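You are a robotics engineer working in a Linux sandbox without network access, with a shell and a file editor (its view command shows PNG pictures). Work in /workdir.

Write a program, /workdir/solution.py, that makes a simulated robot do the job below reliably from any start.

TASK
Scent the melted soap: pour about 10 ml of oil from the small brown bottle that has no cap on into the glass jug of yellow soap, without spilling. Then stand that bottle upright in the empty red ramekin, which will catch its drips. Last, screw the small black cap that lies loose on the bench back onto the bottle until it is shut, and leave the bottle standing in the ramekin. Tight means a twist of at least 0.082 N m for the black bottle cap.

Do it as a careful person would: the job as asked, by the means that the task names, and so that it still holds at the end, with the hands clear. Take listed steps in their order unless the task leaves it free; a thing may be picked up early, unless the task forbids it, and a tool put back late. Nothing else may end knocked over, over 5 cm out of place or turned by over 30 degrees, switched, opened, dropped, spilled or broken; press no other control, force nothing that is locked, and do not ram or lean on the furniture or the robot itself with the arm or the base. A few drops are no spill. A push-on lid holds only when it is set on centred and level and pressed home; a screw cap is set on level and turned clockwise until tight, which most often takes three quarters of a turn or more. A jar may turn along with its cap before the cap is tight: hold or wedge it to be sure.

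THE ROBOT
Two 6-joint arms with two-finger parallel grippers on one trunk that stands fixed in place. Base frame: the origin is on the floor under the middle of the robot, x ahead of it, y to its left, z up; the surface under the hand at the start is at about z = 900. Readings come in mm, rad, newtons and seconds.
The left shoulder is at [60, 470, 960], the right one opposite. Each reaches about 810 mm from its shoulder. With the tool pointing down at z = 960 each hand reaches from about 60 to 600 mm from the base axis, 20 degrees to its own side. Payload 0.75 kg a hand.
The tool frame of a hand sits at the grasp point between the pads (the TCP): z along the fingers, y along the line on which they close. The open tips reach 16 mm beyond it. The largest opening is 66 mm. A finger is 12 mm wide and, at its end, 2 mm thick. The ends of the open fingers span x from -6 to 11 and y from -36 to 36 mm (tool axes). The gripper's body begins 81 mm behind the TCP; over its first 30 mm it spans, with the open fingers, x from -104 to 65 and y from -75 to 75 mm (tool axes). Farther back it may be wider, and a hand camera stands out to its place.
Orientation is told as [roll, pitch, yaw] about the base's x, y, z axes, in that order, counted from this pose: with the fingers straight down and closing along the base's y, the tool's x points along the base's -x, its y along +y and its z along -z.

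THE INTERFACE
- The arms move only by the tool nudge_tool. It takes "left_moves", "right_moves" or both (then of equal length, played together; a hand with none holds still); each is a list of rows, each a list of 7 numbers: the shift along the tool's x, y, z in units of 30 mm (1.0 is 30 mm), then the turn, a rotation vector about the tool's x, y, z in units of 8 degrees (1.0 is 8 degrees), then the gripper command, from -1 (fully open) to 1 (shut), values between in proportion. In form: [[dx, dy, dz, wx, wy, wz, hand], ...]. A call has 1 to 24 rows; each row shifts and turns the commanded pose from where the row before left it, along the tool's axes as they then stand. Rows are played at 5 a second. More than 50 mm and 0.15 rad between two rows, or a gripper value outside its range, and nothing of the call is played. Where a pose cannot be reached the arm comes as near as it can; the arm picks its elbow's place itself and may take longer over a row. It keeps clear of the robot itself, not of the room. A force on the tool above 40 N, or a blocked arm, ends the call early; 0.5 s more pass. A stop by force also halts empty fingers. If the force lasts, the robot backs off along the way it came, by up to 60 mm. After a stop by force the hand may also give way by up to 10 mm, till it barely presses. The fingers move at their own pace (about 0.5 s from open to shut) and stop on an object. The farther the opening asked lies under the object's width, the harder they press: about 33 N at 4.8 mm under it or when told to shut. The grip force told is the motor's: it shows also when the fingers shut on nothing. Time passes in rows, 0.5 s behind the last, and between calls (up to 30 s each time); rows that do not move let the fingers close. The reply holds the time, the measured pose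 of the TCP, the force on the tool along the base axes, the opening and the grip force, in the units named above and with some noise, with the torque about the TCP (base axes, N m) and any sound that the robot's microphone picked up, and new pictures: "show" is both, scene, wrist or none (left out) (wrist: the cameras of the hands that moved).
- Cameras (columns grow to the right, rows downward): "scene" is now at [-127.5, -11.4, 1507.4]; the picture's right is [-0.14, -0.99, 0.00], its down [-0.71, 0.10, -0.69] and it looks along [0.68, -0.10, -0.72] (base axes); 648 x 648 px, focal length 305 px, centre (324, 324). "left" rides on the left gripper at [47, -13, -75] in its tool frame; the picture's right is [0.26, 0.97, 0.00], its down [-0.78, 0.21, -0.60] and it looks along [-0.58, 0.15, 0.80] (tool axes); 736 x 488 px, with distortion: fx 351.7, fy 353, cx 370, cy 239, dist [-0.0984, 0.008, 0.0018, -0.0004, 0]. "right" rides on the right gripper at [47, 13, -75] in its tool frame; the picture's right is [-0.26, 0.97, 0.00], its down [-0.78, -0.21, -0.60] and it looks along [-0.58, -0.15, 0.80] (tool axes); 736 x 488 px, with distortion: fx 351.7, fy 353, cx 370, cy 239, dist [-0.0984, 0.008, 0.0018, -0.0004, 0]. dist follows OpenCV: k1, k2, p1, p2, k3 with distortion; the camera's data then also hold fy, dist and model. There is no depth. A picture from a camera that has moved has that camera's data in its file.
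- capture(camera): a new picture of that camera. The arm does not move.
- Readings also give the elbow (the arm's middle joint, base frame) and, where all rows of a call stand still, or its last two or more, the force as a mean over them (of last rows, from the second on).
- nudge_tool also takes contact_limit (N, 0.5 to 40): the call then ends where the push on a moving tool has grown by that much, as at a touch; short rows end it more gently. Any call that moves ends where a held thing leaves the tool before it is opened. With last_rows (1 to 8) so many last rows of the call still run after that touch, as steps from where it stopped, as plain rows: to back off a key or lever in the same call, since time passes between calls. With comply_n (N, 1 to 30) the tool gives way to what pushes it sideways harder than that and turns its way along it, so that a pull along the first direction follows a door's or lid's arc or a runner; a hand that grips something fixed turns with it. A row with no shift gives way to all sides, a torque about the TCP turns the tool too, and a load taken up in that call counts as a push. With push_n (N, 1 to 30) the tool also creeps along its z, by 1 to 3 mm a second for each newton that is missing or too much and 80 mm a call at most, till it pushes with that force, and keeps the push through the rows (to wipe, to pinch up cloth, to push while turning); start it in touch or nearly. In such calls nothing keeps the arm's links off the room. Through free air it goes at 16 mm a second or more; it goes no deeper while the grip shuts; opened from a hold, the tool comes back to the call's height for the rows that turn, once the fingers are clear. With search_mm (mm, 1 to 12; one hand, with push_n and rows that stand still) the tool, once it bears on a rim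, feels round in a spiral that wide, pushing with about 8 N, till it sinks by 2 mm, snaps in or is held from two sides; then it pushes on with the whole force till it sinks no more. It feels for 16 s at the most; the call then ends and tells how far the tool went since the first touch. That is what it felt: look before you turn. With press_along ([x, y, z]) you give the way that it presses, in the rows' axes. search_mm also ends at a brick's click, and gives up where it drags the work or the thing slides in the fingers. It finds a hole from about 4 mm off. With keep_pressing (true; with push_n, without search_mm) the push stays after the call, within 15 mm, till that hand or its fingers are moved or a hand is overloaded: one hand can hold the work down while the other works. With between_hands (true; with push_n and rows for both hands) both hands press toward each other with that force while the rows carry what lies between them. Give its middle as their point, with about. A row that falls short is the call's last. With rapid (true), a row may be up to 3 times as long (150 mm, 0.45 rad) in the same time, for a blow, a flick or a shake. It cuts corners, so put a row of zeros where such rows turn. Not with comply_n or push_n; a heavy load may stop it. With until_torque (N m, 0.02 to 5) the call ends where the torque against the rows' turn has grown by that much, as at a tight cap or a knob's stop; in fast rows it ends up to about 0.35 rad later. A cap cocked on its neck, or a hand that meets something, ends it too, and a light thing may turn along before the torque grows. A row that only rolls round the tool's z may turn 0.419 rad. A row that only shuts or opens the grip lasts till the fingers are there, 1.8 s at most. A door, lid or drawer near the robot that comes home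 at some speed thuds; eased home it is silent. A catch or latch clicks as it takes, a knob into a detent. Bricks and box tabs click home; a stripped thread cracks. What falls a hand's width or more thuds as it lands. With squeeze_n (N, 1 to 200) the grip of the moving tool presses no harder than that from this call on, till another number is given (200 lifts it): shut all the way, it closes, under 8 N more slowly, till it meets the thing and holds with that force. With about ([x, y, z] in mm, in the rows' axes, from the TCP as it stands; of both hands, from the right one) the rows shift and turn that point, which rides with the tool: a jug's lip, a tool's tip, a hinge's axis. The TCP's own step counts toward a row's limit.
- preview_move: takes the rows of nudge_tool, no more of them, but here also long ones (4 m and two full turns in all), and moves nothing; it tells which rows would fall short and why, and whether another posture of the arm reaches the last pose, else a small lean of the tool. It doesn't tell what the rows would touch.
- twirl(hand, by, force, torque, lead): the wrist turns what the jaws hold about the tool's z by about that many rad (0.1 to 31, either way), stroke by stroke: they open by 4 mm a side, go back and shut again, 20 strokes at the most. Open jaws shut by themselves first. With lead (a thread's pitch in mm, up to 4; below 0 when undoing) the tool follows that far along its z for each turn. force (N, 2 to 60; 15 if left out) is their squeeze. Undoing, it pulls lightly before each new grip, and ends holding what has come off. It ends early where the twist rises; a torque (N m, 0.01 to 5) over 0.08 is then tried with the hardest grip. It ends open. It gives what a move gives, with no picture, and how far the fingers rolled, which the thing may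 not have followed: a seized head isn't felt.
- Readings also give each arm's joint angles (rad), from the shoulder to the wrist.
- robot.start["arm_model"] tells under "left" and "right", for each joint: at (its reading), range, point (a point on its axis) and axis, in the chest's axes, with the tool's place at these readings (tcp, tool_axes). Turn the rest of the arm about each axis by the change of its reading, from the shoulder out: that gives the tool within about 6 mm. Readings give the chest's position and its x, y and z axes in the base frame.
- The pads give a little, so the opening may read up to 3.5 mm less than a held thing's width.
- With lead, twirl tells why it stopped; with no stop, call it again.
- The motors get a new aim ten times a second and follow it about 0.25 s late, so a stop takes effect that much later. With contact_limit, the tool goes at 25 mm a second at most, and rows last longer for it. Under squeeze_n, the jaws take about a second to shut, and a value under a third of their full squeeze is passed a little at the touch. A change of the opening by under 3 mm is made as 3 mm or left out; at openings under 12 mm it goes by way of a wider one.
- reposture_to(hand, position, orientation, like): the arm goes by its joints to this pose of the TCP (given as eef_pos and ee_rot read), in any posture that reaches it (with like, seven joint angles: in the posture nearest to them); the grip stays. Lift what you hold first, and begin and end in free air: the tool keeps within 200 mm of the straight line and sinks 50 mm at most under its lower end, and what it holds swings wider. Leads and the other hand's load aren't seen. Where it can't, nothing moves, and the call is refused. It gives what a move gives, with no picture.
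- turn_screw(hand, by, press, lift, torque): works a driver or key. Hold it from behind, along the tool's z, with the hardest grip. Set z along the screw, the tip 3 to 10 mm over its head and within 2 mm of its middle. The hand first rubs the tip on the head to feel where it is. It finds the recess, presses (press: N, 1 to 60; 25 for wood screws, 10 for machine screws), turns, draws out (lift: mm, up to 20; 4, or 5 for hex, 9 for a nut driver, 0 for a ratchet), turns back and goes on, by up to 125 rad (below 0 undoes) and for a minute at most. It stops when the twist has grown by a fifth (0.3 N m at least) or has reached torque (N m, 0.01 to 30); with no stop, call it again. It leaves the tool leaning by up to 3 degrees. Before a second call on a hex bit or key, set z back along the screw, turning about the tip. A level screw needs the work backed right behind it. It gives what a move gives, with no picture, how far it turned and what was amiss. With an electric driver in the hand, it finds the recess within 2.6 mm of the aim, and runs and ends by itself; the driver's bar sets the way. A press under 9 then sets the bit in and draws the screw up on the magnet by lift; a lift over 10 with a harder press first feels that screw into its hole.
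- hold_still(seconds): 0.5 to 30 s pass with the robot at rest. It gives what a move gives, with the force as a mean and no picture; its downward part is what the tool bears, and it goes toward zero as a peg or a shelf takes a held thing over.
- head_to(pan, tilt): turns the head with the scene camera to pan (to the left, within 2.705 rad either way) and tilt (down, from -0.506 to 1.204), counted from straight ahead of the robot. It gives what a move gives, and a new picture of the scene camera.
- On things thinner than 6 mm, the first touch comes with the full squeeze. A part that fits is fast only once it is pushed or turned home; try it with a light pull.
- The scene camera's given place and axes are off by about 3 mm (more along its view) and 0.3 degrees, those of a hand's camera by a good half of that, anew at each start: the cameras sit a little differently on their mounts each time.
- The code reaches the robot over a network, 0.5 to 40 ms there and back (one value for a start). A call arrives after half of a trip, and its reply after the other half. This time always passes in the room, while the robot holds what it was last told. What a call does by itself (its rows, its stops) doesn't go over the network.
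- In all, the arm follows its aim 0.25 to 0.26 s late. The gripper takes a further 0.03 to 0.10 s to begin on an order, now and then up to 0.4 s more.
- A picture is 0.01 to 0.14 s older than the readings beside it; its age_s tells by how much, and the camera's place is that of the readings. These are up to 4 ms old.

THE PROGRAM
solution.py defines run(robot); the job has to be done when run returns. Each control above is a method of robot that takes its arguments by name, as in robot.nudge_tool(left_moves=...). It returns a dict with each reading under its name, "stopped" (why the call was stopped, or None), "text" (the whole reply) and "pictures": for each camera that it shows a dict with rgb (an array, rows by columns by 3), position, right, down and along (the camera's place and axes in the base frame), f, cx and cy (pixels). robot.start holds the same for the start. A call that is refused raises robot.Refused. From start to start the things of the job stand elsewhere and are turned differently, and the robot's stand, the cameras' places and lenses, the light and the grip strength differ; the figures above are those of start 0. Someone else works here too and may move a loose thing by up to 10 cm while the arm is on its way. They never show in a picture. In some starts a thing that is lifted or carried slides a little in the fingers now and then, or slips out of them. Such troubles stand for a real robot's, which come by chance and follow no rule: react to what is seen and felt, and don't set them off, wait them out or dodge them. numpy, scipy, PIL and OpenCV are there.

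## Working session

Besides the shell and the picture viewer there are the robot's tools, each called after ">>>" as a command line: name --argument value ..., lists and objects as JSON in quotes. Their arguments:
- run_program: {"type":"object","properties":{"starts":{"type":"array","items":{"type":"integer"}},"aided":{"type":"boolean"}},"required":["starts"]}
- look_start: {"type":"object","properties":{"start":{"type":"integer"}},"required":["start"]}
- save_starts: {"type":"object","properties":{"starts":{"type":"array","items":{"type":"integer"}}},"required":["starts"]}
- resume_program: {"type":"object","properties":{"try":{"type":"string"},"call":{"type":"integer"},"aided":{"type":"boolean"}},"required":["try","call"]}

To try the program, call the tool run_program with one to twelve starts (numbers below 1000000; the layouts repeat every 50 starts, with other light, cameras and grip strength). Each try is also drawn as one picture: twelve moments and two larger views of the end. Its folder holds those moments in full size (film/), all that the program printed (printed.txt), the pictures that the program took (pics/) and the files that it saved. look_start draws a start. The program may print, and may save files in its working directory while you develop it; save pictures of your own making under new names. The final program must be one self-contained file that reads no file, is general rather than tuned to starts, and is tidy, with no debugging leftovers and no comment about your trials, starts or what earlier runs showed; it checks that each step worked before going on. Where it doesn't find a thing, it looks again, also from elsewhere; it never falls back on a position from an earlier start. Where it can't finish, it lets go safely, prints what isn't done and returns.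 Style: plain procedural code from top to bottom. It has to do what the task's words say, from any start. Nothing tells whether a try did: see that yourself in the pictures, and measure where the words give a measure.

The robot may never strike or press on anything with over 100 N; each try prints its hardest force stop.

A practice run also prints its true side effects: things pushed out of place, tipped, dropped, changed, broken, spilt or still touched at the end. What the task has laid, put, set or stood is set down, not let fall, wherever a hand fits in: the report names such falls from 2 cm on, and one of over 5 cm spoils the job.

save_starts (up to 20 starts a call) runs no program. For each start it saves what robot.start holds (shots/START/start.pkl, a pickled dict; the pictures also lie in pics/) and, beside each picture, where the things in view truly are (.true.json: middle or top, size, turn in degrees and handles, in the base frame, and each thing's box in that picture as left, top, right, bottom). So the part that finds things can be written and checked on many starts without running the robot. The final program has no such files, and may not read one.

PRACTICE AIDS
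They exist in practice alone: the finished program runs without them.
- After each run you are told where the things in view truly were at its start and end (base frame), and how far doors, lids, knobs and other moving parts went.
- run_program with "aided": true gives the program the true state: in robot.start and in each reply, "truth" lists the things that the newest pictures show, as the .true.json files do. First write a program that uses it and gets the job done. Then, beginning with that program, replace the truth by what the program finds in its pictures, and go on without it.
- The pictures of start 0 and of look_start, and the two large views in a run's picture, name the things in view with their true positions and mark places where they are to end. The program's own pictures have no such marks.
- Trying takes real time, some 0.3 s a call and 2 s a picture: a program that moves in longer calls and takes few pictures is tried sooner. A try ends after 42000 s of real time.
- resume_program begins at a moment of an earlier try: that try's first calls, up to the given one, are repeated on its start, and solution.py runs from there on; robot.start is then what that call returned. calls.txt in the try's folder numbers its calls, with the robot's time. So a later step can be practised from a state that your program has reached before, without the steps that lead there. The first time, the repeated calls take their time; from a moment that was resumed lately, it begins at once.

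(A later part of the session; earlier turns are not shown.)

```bash
cd /workdir && cat src/b_move.py && cat src/z_dbg.py
```

```text
# ---------------------------------------------------------------- moving
# A pose is [x, y, z, tilt, roll, lean]. The tool always faces away from its own shoulder, which
# keeps the wrist from flipping: tilt raises the fingers from straight down toward level, lean
# swings them to the left and roll turns the tool about them.

SHOULDER = {"left": np.array([60.0, 470.0, 960.0]), "right": np.array([60.0, -470.0, 960.0])}
UPPER_ARM, FOREARM, HAND = 306.0, 300.0, 200.0
STRETCH, FULL_STRETCH = 570.0, 590.0
FINGERS_DOWN = np.diag([-1.0, 1.0, -1.0])
WIDEST = 66.0

state = {}
arms = {}


def outward(hand, point):
    return unit(flat(point[:3] - SHOULDER[hand]))


def bearing(hand, point):
    out = outward(hand, point)
    return np.degrees(np.arctan2(out[1], out[0]))


def tool_axes(hand, pose):
    facing = Rotation.from_euler("ZYX", [bearing(hand, pose), -pose[3], pose[5]], degrees=True)
    return facing.as_matrix() @ FINGERS_DOWN @ Rotation.from_euler("z", pose[4], degrees=True).as_matrix()


def reading(hand, name):
    return state["readings"][hand + "_" + name]


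def tool_frame(hand):
    axes = Rotation.from_euler("xyz", reading(hand, "ee_rot")).as_matrix() @ FINGERS_DOWN
    return np.array(reading(hand, "eef_pos"), float), axes


def measured(hand):
    point, axes = tool_frame(hand)
    local = Rotation.from_euler("z", -bearing(hand, point), degrees=True).as_matrix() @ axes @ FINGERS_DOWN
    tilt, lean, roll = Rotation.from_matrix(local).as_euler("YXZ", degrees=True)
    return np.r_[point, -tilt, -roll, lean]


def wrist(hand, point, tilt):
    """The wrist's distance out from the shoulder and height above it."""
    tilt = np.radians(tilt)
    return apart(point, SHOULDER[hand]) - HAND * np.sin(tilt), point[2] - SHOULDER[hand][2] + HAND * np.cos(tilt)


def in_reach(hand, point, tilt, stretch=STRETCH):
    return np.hypot(*wrist(hand, point, tilt)) <= stretch


def least_tilt(hand, point, lowest, highest):
    """The steepest tool within these tilts that reaches the point, or None."""
    return next((tilt for tilt in np.arange(lowest, highest + 0.5) if in_reach(hand, point, tilt)), None)


def joints(hand, pose):
    """Waist, shoulder, elbow and wrist angle for a pose."""
    out, up = wrist(hand, pose, pose[3])
    span, line = min(np.hypot(out, up), UPPER_ARM + FOREARM - 1), np.arctan2(out, up)
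    upper = line - np.arccos((UPPER_ARM ** 2 + span ** 2 - FOREARM ** 2) / (2 * UPPER_ARM * span))
    fore = line + np.arccos((FOREARM ** 2 + span ** 2 - UPPER_ARM ** 2) / (2 * FOREARM * span))
    return np.array([np.radians(bearing(hand, pose)), upper, fore - upper, np.pi - np.radians(pose[3]) - fore])


def with_joints(hand, pose, angles):
    links = np.cumsum(angles[1:])
    out, up = np.array([np.sin(links), np.cos(links)]) @ [UPPER_ARM, FOREARM, HAND]
    point = SHOULDER[hand] + [out * np.cos(angles[0]), out * np.sin(angles[0]), up]
    return np.r_[point, 180 - np.degrees(links[2]), pose[4:]]


def joint_lag(hand, pose, way):
    """How far each joint comes to rest short of its command after moving that way (+1 or -1)."""
    load = (apart(pose, SHOULDER[hand]) - 150 * np.sin(np.radians(pose[3])) - 500) / 100
    sag = np.array([0, -19 - 7 * load, 0.5, -4])
    friction = np.array([2.8, 20 + 4 * load, 7, 4])
    return (sag + way * friction) / 1000


def take_readings(reply):
    state.update(readings=reply, scene=reply["pictures"].get("scene"))
    return reply


def resync(hand):
    """Takes the command to be where an unloaded arm would have it."""
    arm, pose = arms[hand], measured(hand)
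    arm["bias"] = np.zeros(4)
    arm["sent"] = with_joints(hand, pose, joints(hand, pose) + joint_lag(hand, pose, arm["way"]))


def wait(seconds):
    take_readings(state["robot"].hold_still(seconds=seconds))


def rows_through(hand, poses):
    """The rows of one call that lead through these poses, each with the number of poses that it leaves behind."""
    arm, rows, passed = arms[hand], [], []
    for number, pose in enumerate(poses):
        start, change = arm["sent"], pose - arm["sent"]
        count = int(max(np.linalg.norm(change[:3]) / 45, (np.linalg.norm(change[3:])
                        + abs(bearing(hand, pose) - bearing(hand, start))) / 8.4)) + 1
        for k in range(1, min(count, 24 - len(rows)) + 1):
            target, axes = start + change * k / count, tool_axes(hand, arm["sent"])
            turn = Rotation.from_matrix(axes.T @ tool_axes(hand, target)).as_rotvec(degrees=True)
            rows.append(np.r_[axes.T @ (target - arm["sent"])[:3] / 30, turn / 8, arm["grip"]].tolist())
            passed.append(number + (k == count))
            arm["sent"] = target
    return rows, passed


def play(hand, poses):
    """Commands one hand through these poses; it is a miss if it is stopped. With the arm stretched out,
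    the joints' friction alone can stop it by force, so it then goes on for as long as it gets ahead."""
    arm, stuck = arms[hand], 0
    while poses:
        before, (rows, passed) = measured(hand), rows_through(hand, poses)
        reply = take_readings(state["robot"].nudge_tool(**{hand + "_moves": rows}))
        pose = measured(hand)
        if reply["stopped"]:
            arm["sent"], row = pose, re.search(r"row (\d+)", reply["stopped"])
            stuck += 1 if np.linalg.norm(pose - before) > 3 else 5
            if not row or "force" not in reply["stopped"] or in_reach(hand, pose, pose[3], 520) or stuck > 9:
                arm.update(aim=pose.copy(), bias=np.zeros(4))
                raise Miss(reply["stopped"])
            poses = poses[min(([0] + passed)[int(row[1]) - 1], len(poses) - 1):]
        else:
            poses = poses[passed[-1]:]
            if "out of reach" in reply["text"] and not poses:
                resync(hand)


def go(hand, point=None, tilt=None, roll=None, lean=None, step=28.0, turn=6.0, free=True):
    """Moves the TCP along a straight line, leading each joint by its friction.
    step and turn are per row; free says that the tool ends in free air."""
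    arm, start = arms[hand], measured(hand)
    start[4:] = arm["sent"][4:]
    aim = arm["aim"].copy()
    for place, value in ((slice(0, 3), point), (3, tilt), (4, roll), (5, lean)):
        if value is not None:
            aim[place] = value
    change = aim - start
    swing = np.linalg.norm(change[3:]) + abs(bearing(hand, aim) - bearing(hand, start))
    count = int(max(np.linalg.norm(change[:3]) / step, swing / turn)) + 1
    path = [start + change * k / count for k in range(count + 1)]
    angles = [joints(hand, pose) for pose in path]
    poses, anchor, way = [], angles[0], arm["way"]
    for k in range(1, count + 1):
        moves = np.abs(angles[k] - anchor) > 0.0015
        way = np.where(moves, np.sign(angles[k] - anchor), way)
        anchor = np.where(moves, angles[k], anchor)
        for i in (0, 1) if k == 1 and (way != arm["way"]).any() else (k,):
            poses.append(with_joints(hand, path[i], angles[i] + joint_lag(hand, path[i], way) + arm["bias"]))
    arm["aim"], arm["way"] = aim, way
    play(hand, poses + poses[-1:])
    pose = measured(hand)
    if free and np.linalg.norm((pose - aim)[:3]) < 25:
        lag = joints(hand, arm["sent"]) - joints(hand, pose)
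        arm["bias"] = np.clip(lag - joint_lag(hand, pose, way), -0.04, 0.04)


def shift(hand, by, **options):
    return go(hand, measured(hand)[:3] + by, **options)


def settle(hand, within=1.0, tries=3):
    """Repeats the last move's end until the tool is that close to it."""
    for _ in range(tries):
        error = arms[hand]["aim"] - measured(hand)
        if np.linalg.norm(error[:3]) < within and abs(error[3]) < 0.8 * within:
            return
        go(hand)


def send_joints(hand, angles):
    """Commands these joint angles. A joint whose command stays the same is held still by its friction."""
    arm = arms[hand]
    play(hand, [with_joints(hand, arm["sent"], angles)] * 2)
    arm["aim"][:4] = measured(hand)[:4]


def trim(hand, by, tries=4):
    """A fine shift across the fingers, made with the waist and the wrist alone."""
    arm, goal = arms[hand], measured(hand)[:3] + by
    for _ in range(tries):
        pose = measured(hand)
        across = tool_axes(hand, np.r_[pose[:4], 0, 0]).T @ (goal - pose[:3])
        miss = np.array([across[1], 0, 0, across[0]])
        miss[np.abs(miss) < 0.3] = 0
        if not miss.any():
            return
        way = np.where(miss, np.sign(miss), arm["way"])
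        slack = 0.55 * (joint_lag(hand, pose, way) - joint_lag(hand, pose, arm["way"]))
        arm["way"] = way
        send_joints(hand, joints(hand, arm["sent"]) + slack + miss / [apart(pose, SHOULDER[hand]), 1, 1, HAND])


def sink(hand, depth):
    """Lowers the tool with the shoulder alone, or presses with about 1 N for each mm that is blocked.
    Gives how far the tool went down."""
    arm, pose = arms[hand], measured(hand)
    arm["way"][1] = np.sign(depth)
    angles = joints(hand, arm["sent"])
    angles[1] = (joints(hand, pose) + joint_lag(hand, pose, arm["way"]) + arm["bias"])[1]
    send_joints(hand, angles + [0, depth / apart(pose, SHOULDER[hand]), 0, 0])
    return pose[2] - measured(hand)[2]


def lower(hand, most):
    """Lowers the tool till it is blocked (True) or has gone down that far (False)."""
    floor = measured(hand)[2] - most
    while measured(hand)[2] > floor:
        if sink(hand, 6) < 1.5 and sink(hand, 10) < 1.5:
            return True
    return False


def hover_at(hand, low, high):
    """Brings the tool to between these heights with the shoulder alone."""
    arm = arms[hand]
    for _ in range(9):
        pose, way = measured(hand), arm["way"].copy()
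        if low < pose[2] < high:
            return
        way[1] = 1 if pose[2] > low else -1
        slack = 0.5 * (joint_lag(hand, pose, way) - joint_lag(hand, pose, arm["way"]))
        arm["way"] = way
        send_joints(hand, joints(hand, arm["sent"]) + slack + [0, 0.007 * way[1], 0, 0])


def relax(hand):
    """Ends every push, so that the tool stays where it is when it lets go."""
    arm, pose = arms[hand], measured(hand)
    arm["way"] = np.zeros(4)
    send_joints(hand, joints(hand, pose) + joint_lag(hand, pose, arm["way"]) + arm["bias"])


def twist(hand):
    """The torque against a clockwise turn of the fingers, in N m."""
    return -float(tool_frame(hand)[1][:, 2] @ reading(hand, "wrist_torque"))


def roll_to(hand, roll):
    """Turns the tool about its fingers and nothing else."""
    arm = arms[hand]
    arm["aim"][4] = roll
    play(hand, [np.r_[arm["sent"][:4], roll, arm["sent"][5]]] * 2)


def set_gap(hand, gap):
    """Opens or shuts the fingers; gives the gap that they come to."""
    arms[hand]["grip"] = 1 - 2 * gap / WIDEST
    play(hand, [arms[hand]["sent"]] * 3)
    return reading(hand, "finger_gap")


def begin(robot):
    state.clear()
    state.update(robot=robot, places={}, poured=0.0)
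    take_readings(robot.start)
    for hand in SHOULDER:
        arms[hand] = dict(sent=measured(hand), aim=measured(hand), way=np.zeros(4), bias=np.zeros(4),
                          grip=-1.0, holds=None, gap=WIDEST, offset=np.zeros(3), slant=np.zeros(2))


def rise(hand):
    """Up and a little back, to above everything on the bench."""
    pose = measured(hand)
    if pose[2] < 1050:
        back = outward(hand, pose) * (pose[3] > 15)
        for by, tilt, step in ((30 * UP - 20 * back, pose[3], 10),
                               ((1070 - pose[2]) * UP - 70 * back, min(pose[3], 55), 24)):
            above = pose[:3] + by
            while not in_reach(hand, above, tilt, FULL_STRETCH):
                above -= 3 * outward(hand, above)
            go(hand, above, tilt, step=step)


def park(hand, tilt=15):
    """Up and out to the hand's own side, clear of the bench and of the scene camera's view."""
    rise(hand)
    rest = np.array([300.0, SHOULDER[hand][1], 1150.0])
    if apart(measured(hand), rest) > 60:
        go(hand, rest, tilt, 0, 0, step=38, turn=7.5)


def hand_picture(hand):
    """A picture of the hand's camera with its own fingers marked as blocked."""
    camera = dict(state["robot"].capture(camera=hand)["pictures"][hand])
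    point, axes = tool_frame(hand)
    for sign in (-1, 1):
        tip, root = (np.array([(x, sign * (reading(hand, "finger_gap") / 2 + y), z)
                               for x in (-width, width) for y in thickness])
                     for z, width, thickness in ((16.5, 6.5, (0.5, 3.5)), (-52, 29, (5, 26))))
        block(camera, point + np.concatenate(np.linspace(tip, root, 6)) @ axes.T)
    return camera


def plumb(hand, point):
    """The true vertical as it lies in this hand's readings."""
    out = outward(hand, point)
    return unit(UP + np.radians(arms[hand]["slant"]) @ np.array([out, np.cross(UP, out)]))


def sight(hand, thing, foot, side, depth=None, axis=None, camera=None, least=0.45, free_tilt=4.0):
    """Looks for the thing near foot with the hand's camera; None if it is not there."""
    axis = plumb(hand, foot) if axis is None else axis
    seen = find_near(camera or hand_picture(hand), thing, foot, axis, side, depth or side, free_tilt)
    return seen if seen["score"] > least and seen["share"] > 0.75 * least else None


def note_slant(hand, seen, trust=0.6):
    """A standing thing shows how the true vertical lies in this hand's readings."""
    out = outward(hand, seen["foot"])
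    slant = np.degrees([seen["axis"] @ out, seen["axis"] @ np.cross(UP, out)])
    arms[hand]["slant"] = trust * slant + (1 - trust) * arms[hand]["slant"]


def level(hand, tilt):
    """Tilt, roll and lean that truly give this tilt, with the fingers closing level."""
    forward, sideways = arms[hand]["slant"]
    if tilt < 15:
        return tilt - forward, 0.0, -sideways
    return tilt - forward, -sideways / np.sin(np.radians(tilt)), 0.0


# ======================= development wrapper (not part of the final program)
import pickle, traceback
np.set_printoptions(suppress=True,linewidth=220,precision=1)
LOG=[]; TRUTH={}; VERB=0
import builtins
_OUT=[]
def print(*a,end='\n'):
    _OUT.append(' '.join(map(str,a))+end)
    if a and str(a[0]).startswith(('GIVEUP','Not done','Done','   poured','   closed','   !')): builtins.print(' '.join(map(str,a))[:200])
class Spy:
    def __init__(s,r): s.r=r; s.start=r.start; s.Refused=r.Refused; s.n=0; s.note('start',{},r.start)
    def note(s,name,kw,r):
        for t in r.get('truth',[]):
            if t['centre'][0]<830 and t['name']!='soap mould': TRUTH[t['name']]=dict(t,n=s.n)
        LOG.append(dict(name=name,kw=kw,r={k:v for k,v in r.items() if k!='pictures'},cams={c:{k:v for k,v in p.items() if k!='rgb'} for c,p in r.get('pictures',{}).items()}))
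        for c,p in r.get('pictures',{}).items():
            if name!='start': cv2.imwrite(f'L{s.n:03d}_{c}.png',p['rgb'][...,::-1])
        ex=[x for x in r.get('text','').split('\n') if x and not x.startswith(('left_','right_','chest','head','clock','left joints','right joints','stops so'))]
        if ex and name not in('start','capture'): print(f'   !{s.n}',ex)
    def __getattr__(s,name):
        def f(**kw):
            r=getattr(s.r,name)(**kw); s.n+=1; s.note(name,kw,r); return r
        return f
def tr(name):
    for k,t in TRUTH.items():
        if name in k: return f"{name}@{t['n']} {np.array(t['centre'])} y{t['yaw']:.0f} t{t['tilt']} z{t['foot_top_z'][0]:.0f}"
def true(name):
    for k,t in TRUTH.items():
        if name in k: return t
def rel():
    if not true('bottle cap'): return ''
    b,c=true('oil bottle'),true('bottle cap'); return f"true {np.array(c['centre'])-b['centre']-[0,0,47.3]} t{b['tilt']}/{c['tilt']} dyaw{(c['yaw']-b['yaw']+180)%360-180:.0f}"
def rep(h):
    m=measured(h); F=np.array(reading(h,'force'))
    print(f"#{state['robot'].n} t={state['readings']['clock']:.0f} {h[0]} m={m} e={(m-arms[h]['aim'])[:5]} F={F.round()} tw={twist(h):.2f} g={reading(h,'finger_gap')}/{reading(h,'grip_force')}")
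_go,_set_gap,_find_near=go,set_gap,find_near
def go(h,*a,**k):
    r=_go(h,*a,**k)
    if VERB: rep(h)
    return r
def set_gap(h,*a,**k):
    r=_set_gap(h,*a,**k)
    if VERB: rep(h)
    return r
def _verbose(name):
    f=globals()[name]
    def g(h,*a,**k):
        r=f(h,*a,**k)
        if VERB: print('  ',name,*[np.round(x,1) for x in a],'->',r and round(r,2),end=' '); rep(h)
        return r
    globals()[name]=g
for _n in ('trim','sink','roll_to','relax'): _verbose(_n)
def T():
    scene_picture(); print('   TRUE',tr('oil bottle'),tr('ramekin'),tr('bottle cap'))
def overlay(camera,thing,foot,axis,img=None):
    if img is None:
        img=(255*(camera['rgb'][...,::-1]/255.)**.7).astype(np.uint8).copy()
        if 'blocked' in camera: img[camera['blocked']>0,0]+=40
    for p in project(camera,outline(camera,thing,foot,axis)[0]): img[int(np.clip(round(p[1]),0,img.shape[0]-1)),int(np.clip(round(p[0]),0,img.shape[1]-1))]=(0,255,0)
    return img
def find_near(camera,thing,foot,*a,**k):
    f=_find_near(camera,thing,foot,*a,**k); name=([n for n,v in globals().items() if v is thing and n.isupper()]+['CAPPED'])[0]; n=state['robot'].n
    if name=='CAPPED' and thing['profile'][-1][0]!=82.3: return f
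    print(f"   fit#{n} {name} sc={f['score']:.2f} sh={f['share']:.2f} foot={f['foot']} d={f['foot']-foot} ax={np.degrees(f['axis'][:2])}")
    LOG[-1].setdefault('fits',[]).append((name,foot,a,k,f))
    cv2.imwrite(f'F{n:03d}_{name}.jpg',overlay(camera,thing,f['foot'],f['axis']))
    return f
_fob=find_on_bench
def find_on_bench(camera,thing,*a):
    r=_fob(camera,thing,*a); name=[n for n,v in globals().items() if v is thing and n.isupper()][0]
    print(f"   scene#{state['robot'].n} {name} {r[0]:.2f} {r[1][:2]}"); return r
def keep(tag=None):
    LOG[-1]['state']=pickle.dumps((arms,{k:v for k,v in state.items() if k not in('robot','readings')},tag)); print('KEPT at',state['robot'].n)
def restore(robot):
    begin(robot); a,s,tag=pickle.loads(SAVED); arms.update(a); state.update(s); return tag
_main=globals().get('probe') or run
def run(robot):
    spy=Spy(robot)
    try: _main(spy)
    except (GiveUp,Miss) as e: print('GIVEUP',e)
    finally: open('out.txt','w').write(''.join(_OUT)); pickle.dump(LOG,open('log.pkl','wb'))
```

```bash
cd /workdir && sed -n 1,345p src/c_job.py
```

```text
# ---------------------------------------------------------------- finding, holding and letting go

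RAMEKIN_FLOOR, RAMEKIN_TOP, RAMEKIN_WALL = 8.0, 46.0, 42.0
BOTTLE_HEIGHT, GRIP_HEIGHT, JUG_TOP = 78.6, 44.0, 109.0
BOTTLE_GAP, CAP_GAP = 31.0, 21.3
# For the scene camera: outline, least score, and the radius that the thing takes up on the bench.
ON_BENCH = {"open bottle": (BOTTLE, 0.8, 20), "jug": (JUG, 0.65, 100),
            "ramekin": (RAMEKIN, 0.68, 60), "loose cap": (CAP, 0.86, 30)}


def need(result, otherwise):
    if not result:
        raise Miss(otherwise)
    return result


def scene_picture():
    if state["scene"] is None:
        state["scene"] = state["robot"].capture(camera="scene")["pictures"]["scene"]
    return state["scene"]


def locate(name):
    """Where the scene camera sees the thing; it parks open hands and turns the head to look again."""
    thing, least, _ = ON_BENCH[name]
    pan, tilt = state["robot"].start["head pan, tilt"]
    for swing in (0, -0.3, 0.3, 0, None):
        score, foot = find_on_bench(scene_picture(), thing)
        if score > least:
            state["places"][name] = foot
            return foot
        if swing is not None:
            for hand in arms:
                if arms[hand]["grip"] < 1:
                    park(hand)
            take_readings(state["robot"].head_to(pan=pan + swing, tilt=tilt))
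    raise GiveUp("the " + name + " is nowhere to be seen")


def glance(name):
    """The thing's place, brought up to date if the scene camera sees it near there past the hands."""
    thing, least, _ = ON_BENCH[name]
    score, foot = find_on_bench(scene_picture(), thing, state["places"][name], (60, 60))
    if score > least:
        state["places"][name] = foot
    return state["places"][name]


def room_at(spot, name=None):
    """How far the things other than the named one are from that spot."""
    return min([110] + [apart(spot, place) - ON_BENCH[other][2]
                        for other, place in state["places"].items() if other != name])


def free_spot(hand, distance, angle, name=None):
    """A place for the named thing at that distance from the shoulder, near that angle toward the other arm."""
    angles = np.radians(angle + np.array([0, 4, -4, 8, -8, 12, -12, 16, -16])) * (1 if hand == "right" else -1)
    spots = [np.r_[SHOULDER[hand][:2] + distance * np.array([np.cos(a), np.sin(a)]), BENCH] for a in angles]
    return max(spots, key=lambda spot: room_at(spot, name))


def in_tool(hand, seen):
    point, axes = tool_frame(hand)
    return dict(foot=axes.T @ (seen["foot"] - point), axis=axes.T @ seen["axis"])


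def in_base(hand, held):
    point, axes = tool_frame(hand)
    return dict(foot=point + axes @ held["foot"], axis=axes @ held["axis"])


def carried_foot(hand):
    return in_base(hand, arms[hand]["holds"])["foot"]


def carrying_tilt(hand):
    """The tool's tilt at which what it carries is upright."""
    axis = arms[hand]["holds"]["axis"]
    return np.degrees(np.arctan2(-axis[0], -axis[2]))


def block_round(camera, thing, radius, low, high):
    """Blocks what a cylinder on the thing's axis covers."""
    across = unit(np.cross(thing["axis"], thing["foot"] - camera["position"]))
    angle = np.linspace(0, 2 * np.pi, 24)[:, None]
    ring = thing["foot"] + radius * (np.cos(angle) * across + np.sin(angle) * np.cross(thing["axis"], across))
    block(camera, np.r_[ring + low * thing["axis"], ring + high * thing["axis"]])


def sight_held(hand, thing, held, camera=None):
    """Where the thing now lies in the fingers, since it may slide; None if it is not seen there."""
    was, camera = in_base(hand, held), camera or hand_picture(hand)
    for side, free_tilt in ((4, 4), (12, 15)):
        seen = sight(hand, thing, was["foot"], side, axis=was["axis"], camera=camera, least=0.5, free_tilt=free_tilt)
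        if seen:
            return in_tool(hand, seen)
    return None


def slid(held, before, height):
    """How far a thing's point at that height has moved in the fingers."""
    return np.linalg.norm(held["foot"] - before["foot"] + height * (held["axis"] - before["axis"]))


def lift(hand, thing, seen, gap):
    """Shuts the fingers on the thing, lifts it and checks that it came along without sliding."""
    arm, held = arms[hand], in_tool(hand, seen)
    arm["gap"] = set_gap(hand, 0)
    need(abs(arm["gap"] - gap) < 2.5, "the fingers did not shut on it")
    arm["holds"] = held
    shift(hand, 13 * UP, step=7)
    need(firm_grip(hand), "it did not stay in the fingers")
    arm["holds"] = sight_held(hand, thing, held) or held
    if (held["foot"] - arm["holds"]["foot"]) @ held["axis"] > 4:
        let_down(hand)
        raise Miss("it slid in the fingers")


def firm_grip(hand):
    """Whether the fingers are as far apart as when they took hold."""
    return abs(reading(hand, "finger_gap") - arms[hand]["gap"]) < 3


def withdraw(hand):
    """Takes the hand up and away. It lets go first, unless it carries something."""
    arm = arms[hand]
    if arm["grip"] == 1 and not arm["holds"]:
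        relax(hand)
        set_gap(hand, max(reading(hand, "finger_gap") + 13, 18))
    park(hand, max(carrying_tilt(hand) if arm["holds"] else 0, 15))


def let_down(hand):
    """Feels for the bench with a thing that has slid in the fingers, and lets go of it there."""
    under = carried_foot(hand) - arms[hand]["offset"]
    if under[2] > BENCH + 50 and (room_at(under) < 25 or not 330 < under[0] < 490):
        rise(hand)
        shift(hand, flat(free_spot(hand, 500, 40) - carried_foot(hand)))
    shift(hand, min(0, BENCH + 45 - carried_foot(hand)[2]) * UP, step=20)
    lower(hand, 70)
    arms[hand]["holds"] = None
    withdraw(hand)


def clear_hands():
    """Takes both hands away. Of what they carry, they keep only what lies firmly in the fingers."""
    wait(0.5)
    for hand in ("right", "left"):
        if reading(hand, "finger_gap") < 8:
            arms[hand]["holds"] = None
        if arms[hand]["holds"] and measured(hand)[3] > 40 and abs(measured(hand)[4]) > 25:
            roll_to(hand, 0)
        if arms[hand]["holds"] and not firm_grip(hand):
            let_down(hand)
        withdraw(hand)


def put_down(hand, foot):
    """Sets what the hand carries down on foot, coming from above, and lets go."""
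    go(hand, None, *level(hand, carrying_tilt(hand)))
    for _ in range(3):
        if apart(foot, carried_foot(hand)) > 4:
            way = foot - carried_foot(hand)
            shift(hand, flat(way) + min(0, way[2] + 130) * UP, step=20)
    shift(hand, foot + 11 * UP - carried_foot(hand), step=12)
    need(lower(hand, 30), "nothing was felt under what the hand carries")
    need(carried_foot(hand)[2] < foot[2] + 18, "what the hand carries met something on its way down")
    arms[hand]["holds"] = None
    withdraw(hand)


def persist(step, *args):
    """Does a step; after a miss it takes the hands away and begins that step anew."""
    for tries_left in (3, 2, 1, 0):
        try:
            return step(*args)
        except Miss as miss:
            print('   !miss', step.__name__, miss)
            if not tries_left:
                raise GiveUp(str(miss))
            clear_hands()


# ---------------------------------------------------------------- the bottle and the oil

DOSE = 10.0
TIP_STEP = 1.5
ML_PER_DEGREE = 1.05


def take_bottle():
    """Picks the bottle up with the hand that is nearer to it and to the jug. Gives that hand."""
    jug, place = state["places"]["jug"], locate("open bottle")
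    hand = min(arms, key=lambda side: max(apart(jug, SHOULDER[side]) - 50, apart(place, SHOULDER[side])))
    tilt, out = least_tilt(hand, place + GRIP_HEIGHT * UP, 47, 62) or 62, outward(hand, place)
    foot = place + arms[hand]["offset"]
    set_gap(hand, WIDEST)
    go(hand, foot - 105 * out + 150 * UP, *level(hand, tilt))
    go(hand, foot - 105 * out + 105 * UP)
    seen = need(sight(hand, BOTTLE, foot, 44, 32, least=0.6), "the bottle is not where it was seen")
    place = glance("open bottle")
    for back, height, side in ((56, 72, 16), (24, 52, 8), (3, GRIP_HEIGHT, 6)):
        note_slant(hand, seen)
        go(hand, seen["foot"] + height * seen["axis"] - back * out, *level(hand, tilt), step=16)
        if height == GRIP_HEIGHT:
            settle(hand, 1.5, 2)
        seen = need(sight(hand, BOTTLE, seen["foot"], side), "the bottle was lost from sight")
    arms[hand]["offset"] = seen["foot"] - place
    del state["places"]["open bottle"]
    lift(hand, BOTTLE, seen, BOTTLE_GAP)
    return hand


def bottle_hand():
    """The hand that carries the bottle; it is picked up first if neither does."""
    return next((hand for hand in arms if arms[hand]["holds"]), None) or persist(take_bottle)


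def held_bottle(hand, camera=None):
    """Looks how the upright bottle lies in the fingers now. If it has slid far, it is set down to be gripped anew."""
    arm = arms[hand]
    need(firm_grip(hand), "the bottle slipped in the fingers")
    held = sight_held(hand, BOTTLE, arm["holds"], camera)
    arm["holds"] = held or arm["holds"]
    if not held or -held["foot"] @ held["axis"] > GRIP_HEIGHT + 8 or not 36 < carrying_tilt(hand) < 75:
        let_down(hand)
        raise Miss("the bottle slid in the fingers")
    return held


def mouth_of(bottle):
    return bottle["foot"] + BOTTLE_HEIGHT * bottle["axis"]


def bottle_tilt(hand, pose):
    return np.degrees(np.arccos(tool_axes(hand, pose) @ arms[hand]["holds"]["axis"] @ plumb(hand, pose)))


def roll_for(hand, pose, tilt):
    """The roll that tilts the bottle so far, with the camera coming out on top."""
    rolls = np.arange(0.0, 166.0) * (1 if hand == "right" else -1)
    tilts = [bottle_tilt(hand, np.r_[pose[:4], roll, pose[5]]) for roll in rolls]
    return np.interp(tilt, np.maximum.accumulate(tilts), rolls)


def tip_to(hand, tilt):
    roll_to(hand, roll_for(hand, measured(hand), tilt))


def pouring_pose(hand, jug):
    """The pose in which the tipped bottle lies over the jug, its mouth short of the middle.
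    The steeper the tool, the farther the oil falls from the lower finger."""
    held, foot = arms[hand]["holds"], jug + arms[hand]["offset"]
    easy = [(tilt, 16, STRETCH) for tilt in np.arange(max(58, 107 - carrying_tilt(hand)), 70, 2)]
    for tilt, short, stretch in easy + [(70, 24, STRETCH), (74, 28, STRETCH), (78, 32, FULL_STRETCH)]:
        pose = np.r_[foot + (JUG_TOP + 55) * UP, level(hand, tilt)[0], 0, 0]
        pose[4] = roll_for(hand, pose, 85)
        pose[:3] -= flat(tool_axes(hand, pose) @ (mouth_of(held) + 8 * held["axis"])) + short * outward(hand, foot)
        if in_reach(hand, pose, pose[3], stretch):
            return pose
    raise GiveUp("the jug is out of reach")


def over_jug():
    """Brings the bottle over the jug, half tipped, and checks that the jug is still there. Gives the hand."""
    jug = locate("jug")
    hand = bottle_hand()
    held, pose = arms[hand]["holds"], pouring_pose(hand, jug)
    rise(hand)
    held_bottle(hand)
    go(hand, pose[:3] + 25 * UP - 70 * outward(hand, pose), pose[3])
    go(hand, pose[:3] + 15 * UP - 8 * outward(hand, pose), step=16)
    held_bottle(hand)
    go(hand, pose[:3], roll=roll_for(hand, pose, 55))
    _, now = find_on_bench(scene_picture(), JUG, jug, (90, 90))
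    need(apart(now, jug) < 20, "the jug is not where it was seen")
    arms[hand]["holds"] = need(sight_held(hand, BOTTLE, arms[hand]["holds"]), "the bottle is not seen in the fingers")
    need(slid(arms[hand]["holds"], held, BOTTLE_HEIGHT) < 12, "the bottle slid in the fingers")
    return hand


def follow_slide(hand, camera=None):
    """Keeps track of a tipped bottle that slides in the fingers."""
    arm = arms[hand]
    held = need(firm_grip(hand) and sight_held(hand, BOTTLE, arm["holds"], camera), "the bottle slipped over the jug")
    if max(slid(held, arm["holds"], height) for height in (0, BOTTLE_HEIGHT)) > 3:
        arm["holds"] = held


def oil_runs(hand):
    """Whether drops fall: only then do pictures of a still hand differ under the bottle's mouth.
    Edges in the background are left out, since they flicker with the least tremor."""
    pictures = []
    for pause in (0, 0.15, 0.3):
        time.sleep(pause)
        pictures.append(hand_picture(hand))
    follow_slide(hand, pictures[0])
    camera, bottle = pictures[-1], in_base(hand, arms[hand]["holds"])
    block_round(camera, bottle, 17.2, 0, 53)
    block_round(camera, bottle, 9.2, 50, BOTTLE_HEIGHT - 0.3)
    below = dict(camera, blocked=np.zeros_like(camera["blocked"]))
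    block_round(below, dict(foot=bottle["foot"] + (BOTTLE_HEIGHT - 3) * bottle["axis"], axis=-UP), 15, 0, 60)
    zone = (below["blocked"] > 0) & (camera["blocked"] == 0)
    images = [np.log(cv2.GaussianBlur(picture["rgb"].astype(np.float32), (0, 0), 1.5) + 20) for picture in pictures]
    images = np.array([image - np.median(image[zone], 0) for image in images])
    edges = cv2.morphologyEx(np.median(images, 0).mean(-1), cv2.MORPH_GRADIENT, np.ones((9, 9), np.uint8))
    print('   stir', state['robot'].n, round(bottle_tilt(hand, measured(hand)), 1), (np.ptp(images, axis=0).max(-1) - edges)[zone].max().round(3))
    return (np.ptp(images, axis=0).max(-1) - edges)[zone].max() > 0.045


def pour():
    """Tips the bottle in small steps till drops fall, then on by the angle that lets out the dose.
    A drop counts only if more of them follow."""
    before, wet = state["poured"], []
    if before > 0.8 * DOSE:
        return
    hand = over_jug()
    for tilt in np.arange(72.0, 104.0, TIP_STEP):
        tip_to(hand, tilt)
        if 0 < len(wet) < 3 and tilt > wet[-1] + 2.5 * TIP_STEP:
            wet = []
        if oil_runs(hand):
            wet.append(tilt)
        if len(wet) >= 3:
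            state["poured"] = before + (tilt - wet[0] + TIP_STEP / 2) * ML_PER_DEGREE
        if state["poured"] >= DOSE:
            break
    else:
        raise GiveUp("too little oil was seen to leave the bottle")
    wait(6)
    print('   poured', wet[0], len(wet), bottle_tilt(hand, measured(hand)).round(1), measured(hand)[3].round(), hand_picture(hand) and tr('oil bottle'))
    tip_to(hand, 45)
    wait(2)
    roll_to(hand, 0)
    shift(hand, 15 * UP - 25 * outward(hand, measured(hand)), step=8)


def stand_bottle(slider):
    """Stands the bottle in the ramekin, a little toward the hand that will hold it there
    and away from the side on which the slider takes the wall."""
    hand = bottle_hand()
    rise(hand)
    if not in_reach(hand, glance("ramekin") + 110 * UP, carrying_tilt(hand)) or apart(measured(hand), SHOULDER[hand]) < 300:
```

```bash
cd /workdir && sed -n 346,680p src/c_job.py
```

```text
        withdraw(hand)
        if hand != slider:
            bring_ramekin(slider)
        locate("ramekin")
    place = state["places"]["ramekin"]
    foot, out = place + arms[hand]["offset"], outward(hand, place)
    held_bottle(hand)
    go(hand, foot - 45 * out + 150 * UP, *level(hand, carrying_tilt(hand)))
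    for back, side in ((32, 36), (12, 12)):
        shift(hand, foot - back * out + 66 * UP - carried_foot(hand), step=16)
        camera = hand_picture(hand)
        block_round(camera, in_base(hand, held_bottle(hand, camera)), 17.5, 0, BOTTLE_HEIGHT)
        seen = need(sight(hand, RAMEKIN_RIM, foot, side, 16, camera=camera, least=0.4, free_tilt=1),
                    "the ramekin is not where it was seen")
        foot = seen["foot"]
    foot = foot + 58 * flat(seen["axis"]) - 6 * outward("left", place) - 4 * pinch_side(slider, place)
    put_down(hand, foot + RAMEKIN_FLOOR * UP)
    need(stands_in_ramekin(BOTTLE_TOP), "the bottle is not seen standing in the ramekin")


def stands_in_ramekin(bottle):
    place = locate("ramekin")
    seen = find_near(scene_picture(), bottle, place + RAMEKIN_FLOOR * UP, UP, 26, 0, 0.5)
    return seen["score"] > 0.35 and seen["share"] > 0.65


# ---------------------------------------------------------------- the ramekin
# The right hand turns the cap with its fingers straight down while the left one holds the bottle.
# They can do that only near the middle of the bench's edge, so the ramekin is slid there and back.

def pinch_side(hand, place):
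    """Across the hand's way and toward the robot, where the gripper's body is clear of the jug."""
    return np.cross(UP, outward(hand, place)) * (1 if hand == "right" else -1)


def pinch_ramekin(hand, place, tilt):
    """Takes the ramekin by its wall. Gives its middle as this hand reads it."""
    out = outward(hand, place)
    foot = place + arms[hand]["offset"]
    set_gap(hand, 40)
    go(hand, foot - 95 * out + 160 * UP, *level(hand, tilt))
    go(hand, foot - 95 * out + 115 * UP)
    seen = need(sight(hand, RAMEKIN, foot, 44, 32, free_tilt=2), "the ramekin is not where it was seen")
    place = glance("ramekin")
    set_gap(hand, 19)
    for back, height, side in ((50, 42, 14), (14, 21, 8), (7, -1, None)):
        rim = seen["foot"] + RAMEKIN_TOP * seen["axis"]
        wall = rim + RAMEKIN_WALL * pinch_side(hand, rim + RAMEKIN_WALL * pinch_side(hand, rim))
        go(hand, wall - back * outward(hand, wall) + height * UP, step=12, free=height > 0)
        if side:
            settle(hand, 3, 2)
            seen = need(sight(hand, RAMEKIN, seen["foot"], side, least=0.4, free_tilt=2),
                        "the ramekin was lost from sight")
    need(measured(hand)[2] < rim[2] + 11, "a finger came down on the ramekin's rim")
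    arms[hand]["offset"] = rim - RAMEKIN_TOP * UP - place
    need(1.5 < set_gap(hand, 0) < 11, "the fingers did not shut on the ramekin's wall")
    return rim


def slide_ramekin(hand, goal):
    """Slides the ramekin over the bench to the goal."""
    place = locate("ramekin")
    if apart(place, goal) < 20:
        return
    tilt = max(least_tilt(hand, spot + 50 * UP, 42, 65) or 65 for spot in (place, goal))
    middle = pinch_ramekin(hand, place, tilt)
    place = state["places"]["ramekin"]
    state.setdefault("home", place)
    pinch = wall = measured(hand)[:3]
    for _ in range(3):
        turned = Rotation.from_euler("z", bearing(hand, wall) - bearing(hand, pinch), degrees=True)
        wall = middle + goal - place + turned.apply(pinch - middle)
    go(hand, wall, step=12, free=False)
    lower(hand, 15)
    withdraw(hand)
    need(apart(locate("ramekin"), goal) < 20, "the ramekin did not come along")


def bring_ramekin(hand):
    place = locate("ramekin")
    if not 440 < apart(place, SHOULDER["right"]) < 508 or apart(place, SHOULDER["left"]) > 730:
        locate("loose cap")
        persist(slide_ramekin, hand, free_spot("right", 483, 51, "ramekin"))


# ---------------------------------------------------------------- the cap

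THREAD_PITCH = 2.6
LIP_ROUNDING = 1.6
TIGHT = 0.16


def pick_up_cap(hand, place, tilt):
    """Grips the cap by its upper half and lifts it."""
    foot, out = place + arms[hand]["offset"], outward(hand, place)
    back, rise = -np.sin(np.radians(tilt)) * out, np.cos(np.radians(tilt))
    set_gap(hand, 46)
    go(hand, foot + 70 * (back + rise * UP) + 70 * UP - 30 * out, max(tilt, 10), 0, 0)
    go(hand, foot + 65 * (back + rise * UP) + 10 * UP - 10 * out, *level(hand, tilt))
    seen = need(sight(hand, CAP, foot, 44, 24, least=0.7), "the cap is not where it was seen")
    place = glance("loose cap")
    for distance, side in ((36, 12), (22, 6), (12, 4)):
        go(hand, seen["foot"] + (10 + distance * rise) * seen["axis"] + distance * back, *level(hand, tilt), step=side + 2)
        if distance < 20:
            settle(hand)
        seen = need(sight(hand, CAP, seen["foot"], side), "the cap was lost from sight")
        if distance > 20:
            note_slant(hand, seen)
    arms[hand]["offset"] = seen["foot"] + 22 * flat(seen["axis"]) - place
    del state["places"]["loose cap"]
    lift(hand, CAP, seen, CAP_GAP)


def fetch_cap(hand):
    """Moves the cap nearer if fingers that point straight down do not reach it."""
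    if not arms[hand]["holds"]:
        place = locate("loose cap")
        if apart(place, SHOULDER[hand]) < 535:
            return
        pick_up_cap(hand, place, least_tilt(hand, place + 25 * UP, 25, 55) or 55)
    put_down(hand, free_spot(hand, 460, 28, "loose cap") + arms[hand]["offset"])


def steady_bottle(hand, place):
    """Grips the bottle just over the ramekin's rim, with the hand nearly level. Gives its pose in the tool."""
    out = outward(hand, place)
    foot = place + arms[hand]["offset"] + RAMEKIN_FLOOR * UP
    set_gap(hand, 54)
    go(hand, foot - 120 * out + 150 * UP, *level(hand, 55))
    go(hand, foot - 90 * out + 90 * UP)
    seen = need(sight(hand, BOTTLE_TOP, foot, 36, 24, least=0.6), "the bottle is not seen standing in the ramekin")
    for back, height, tilt, side in ((60, 68, 70, 12), (27, 58, 80, 10), (9, 53, 80, 4)):
        note_slant(hand, seen)
        go(hand, seen["foot"] + height * seen["axis"] - back * out, *level(hand, tilt), step=12)
        seen = need(sight(hand, BOTTLE_TOP, seen["foot"], side, least=0.5), "the bottle was lost from sight")
    trim(hand, seen["foot"] + height * seen["axis"] - back * out - measured(hand)[:3], 3)
    held = in_tool(hand, seen)
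    need(abs(set_gap(hand, 0) - BOTTLE_GAP) < 2.5, "the fingers did not shut on the standing bottle")
    return need(sight_held(hand, BOTTLE_TOP, held), "the bottle's neck is not seen")


def bring_cap(hand, place, roll):
    """Brings the carried cap over the bottle's mouth by the hand's own camera."""
    foot = place + arms[hand]["offset"] + RAMEKIN_FLOOR * UP
    go(hand, SHOULDER[hand] + 450 * outward(hand, measured(hand)) + 100 * UP, roll=roll, turn=7.5)
    go(hand, foot + 146 * UP - 8 * tool_frame(hand)[1][:, 0])
    need(firm_grip(hand), "the cap slipped out of the fingers")
    arms[hand]["holds"] = sight_held(hand, CAP, arms[hand]["holds"]) or arms[hand]["holds"]
    for gap, side in ((28, 36), (15, 8)):
        seen = need(sight(hand, BOTTLE_FROM_ABOVE, foot, side, 0.7 * side, least=0.5, free_tilt=0.5),
                    "the bottle is not seen from above")
        foot = seen["foot"]
        shift(hand, foot + (BOTTLE_HEIGHT + gap) * seen["axis"] - carried_foot(hand), step=10)


def sight_mouth(hand, holder, held):
    """The holder's camera sees the bottle's mouth and the opening of the cap over it. Gives where that puts
    the mouth in the readings of the cap's hand, and the line of sight, along which that is less sure."""
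    for _ in range(3):
        camera, bottle = hand_picture(holder), in_base(holder, held)
        block_round(camera, bottle, 8.3, 60, BOTTLE_HEIGHT)
        line = unit(mouth_of(bottle) - camera["position"])
        mouth = mouth_of(bottle) + LIP_ROUNDING * (line - bottle["axis"])
        seen = sight(holder, CAP_OPENING, mouth + 12 * UP, 12, 16, bottle["axis"], camera, 0.9, 3)
        if seen:
            straighten = Rotation.from_rotvec(np.cross(plumb(holder, mouth), UP))
            return carried_foot(hand) + straighten.apply(mouth - seen["foot"]), straighten.apply(line)
        sink(hand, -6)
    raise Miss("the cap's opening is not seen over the neck")


def set_cap_on(hand, holder, bottle):
    """Centres the cap over the neck and lets it sink on. Where it meets the rim instead,
    the height of that touch tells how far along the line of sight the mouth lies."""
    farther, roll = 0.0, arms[hand]["sent"][4]
    for along, across in ((0, 0), (0, 0), (1.5, 0), (-1.5, 0), (0, 1.2), (0, -1.2), (3, 0)):
        for _ in range(3):
            mouth, line = sight_mouth(hand, holder, bottle)
            mouth = mouth + farther * line
            miss = mouth + along * flat(line) + across * np.cross(UP, line) - carried_foot(hand)
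            miss = flat(miss) + 0.07 * miss[2] * outward(hand, mouth)
            print('   hover', miss, round(carried_foot(hand)[2] - mouth[2], 1), rel())
            trim(hand, 0.9 * miss)
            if np.linalg.norm(miss) < 1.2:
                break
        need(lower(hand, carried_foot(hand)[2] - mouth[2] + 15), "the cap went past the neck")
        height = carried_foot(hand)[2] - mouth[2]
        print('   sunk', along, across, round(height, 1)); T()
        if height > -3:
            farther += height / line[2]
            mouth = mouth + height / line[2] * line
            sink(hand, 5)
            trim(hand, flat(mouth - carried_foot(hand)), 1)
            roll_to(hand, roll + 30)
            print('   sunk wiggled', carried_foot(hand) - mouth)
        if carried_foot(hand)[2] < mouth[2] - 3:
            return
        sink(hand, -13)
        roll_to(hand, roll)
    raise Miss("the cap does not sink onto the neck")


def steady_twist(hand):
    """The twist as a mean of several readings."""
    twists = [twist(hand)]
    for _ in range(3):
        wait(0.5)
        twists.append(twist(hand))
    return np.mean(twists)


def regrip_cap(hand, point, roll):
    """Lets go of the cap on the neck, turns back and grips it again with the tool at that point."""
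    for deeper in (0, 2, 3):
        set_gap(hand, 31)
        roll_to(hand, roll)
        hover_at(hand, point[2] - 4.5 - deeper / 2, point[2] + 1.5 - deeper)
        if apart(point, measured(hand)) > 1.2:
            trim(hand, flat(point - measured(hand)[:3]), 3)
        if measured(hand)[2] < point[2] + 3 and abs(set_gap(hand, 0) - CAP_GAP) < 2:
            return
    raise GiveUp("the fingers lost the cap on the neck")


def turn_cap(hand, roll):
    """Turns the cap to that roll; False if the fingers came off it."""
    try:
        roll_to(hand, roll)
    except Miss:
        return False
    return reading(hand, "finger_gap") > CAP_GAP - 2


def screw_down(hand, middle, holder, bottle):
    """Turns the cap clockwise, in quarter turns about the middle roll, till the twist has grown by TIGHT
    and the holder's camera sees the cap down on the neck."""
    relax(hand)
    sink(hand, 6)
    roll, seat, turned, free = arms[hand]["sent"][4], measured(hand)[:3], 0.0, []
    arms[hand]["holds"] = None
    while turned < 900:
        if roll > middle + 40:
            if turned < 60:
                sink(hand, 0.1)
            roll = middle - 45
            regrip_cap(hand, seat - THREAD_PITCH * min(turned, 450) / 360 * UP, roll)
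            print('   regrip', turned, (measured(hand)[:3] - seat).round(1), np.round(free[-6:], 2).tolist())
        step = 5 if len(free) > 3 and twist(hand) > np.median(free) + 0.05 else 15
        roll, turned = roll + step, turned + step
        if not turn_cap(hand, roll):
            roll = middle + 45
        elif len(free) > 3 and twist(hand) > np.median(free) + TIGHT - 0.04:
            firm = steady_twist(hand)
            print('   firm', turned, round(firm, 3), round(np.median(free), 3))
            if firm > np.median(free) + TIGHT:
                roll_to(hand, roll - 1)
                set_gap(hand, 31)
                roll_to(hand, middle)
                if cap_height(holder, bottle) < 1.5 or turned > 360:
                    return
                roll = middle + 45
        else:
            free.append(twist(hand))
    raise GiveUp("the cap does not come tight")


def cap_height(holder, bottle):
    """How much higher than a shut one the cap stands, as the holder's camera sees it."""
    camera, bottle = hand_picture(holder), in_base(holder, bottle)
    heights = np.arange(-2.0, 8.0)
    shares = [find_near(camera, capped_bottle(proud), bottle["foot"], bottle["axis"], 6, 6)["share"] for proud in heights]
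    print('   closed', heights[np.argmax(shares)], rel())
    return heights[np.argmax(shares)]


def cap_bottle(hand, holder, slider):
    """Screws the cap on while the holder steadies the bottle."""
    persist(fetch_cap, hand)
    bring_ramekin(slider)
    place = locate("ramekin")
    bottle = steady_bottle(holder, place)
    T(); keep((place, bottle))
    cap = locate("loose cap")
    need(apart(cap, SHOULDER[hand]) < 545, "the cap is out of reach")
    pick_up_cap(hand, cap, 0)
    roll = bearing(hand, place) - bearing(holder, place)
    bring_cap(hand, place, roll)
    keep((place, bottle))
    set_cap_on(hand, holder, bottle)
    keep((place, bottle))
    screw_down(hand, roll, holder, bottle)
    withdraw(hand)
    withdraw(holder)


def let_go():
    """Sets down whatever is still carried and takes both hands away."""
    try:
        clear_hands()
        for hand in arms:
            if arms[hand]["holds"]:
                let_down(hand)
    except (Miss, state["robot"].Refused) as trouble:
        print("The hands are not clear:", trouble)


def run(robot):
    begin(robot)
    to_do = ["pouring the oil", "standing the bottle in the ramekin", "screwing the cap on",
             "leaving the ramekin in its place with the bottle upright"]
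    try:
        park("right")
        park("left")
        locate("loose cap")
        slider = "left" if apart(locate("ramekin"), SHOULDER["left"]) < 725 else "right"
        persist(pour)
        to_do.pop(0)
        keep(slider)
        persist(stand_bottle, slider)
        to_do.pop(0)
        T(); keep(slider)
        persist(cap_bottle, "right", "left", slider)
        to_do.pop(0)
        keep(slider)
        if "home" in state:
            persist(slide_ramekin, slider, state["home"])
        T()
        need(stands_in_ramekin(capped_bottle(0)), "the shut bottle is not seen standing in the ramekin")
        print("Done: the soap is scented and the shut bottle stands in the ramekin.")
    except (GiveUp, Miss, robot.Refused) as trouble:
        let_go()
        print("Not done: " + "; ".join(to_do) + ". Reason: " + str(trouble))
```

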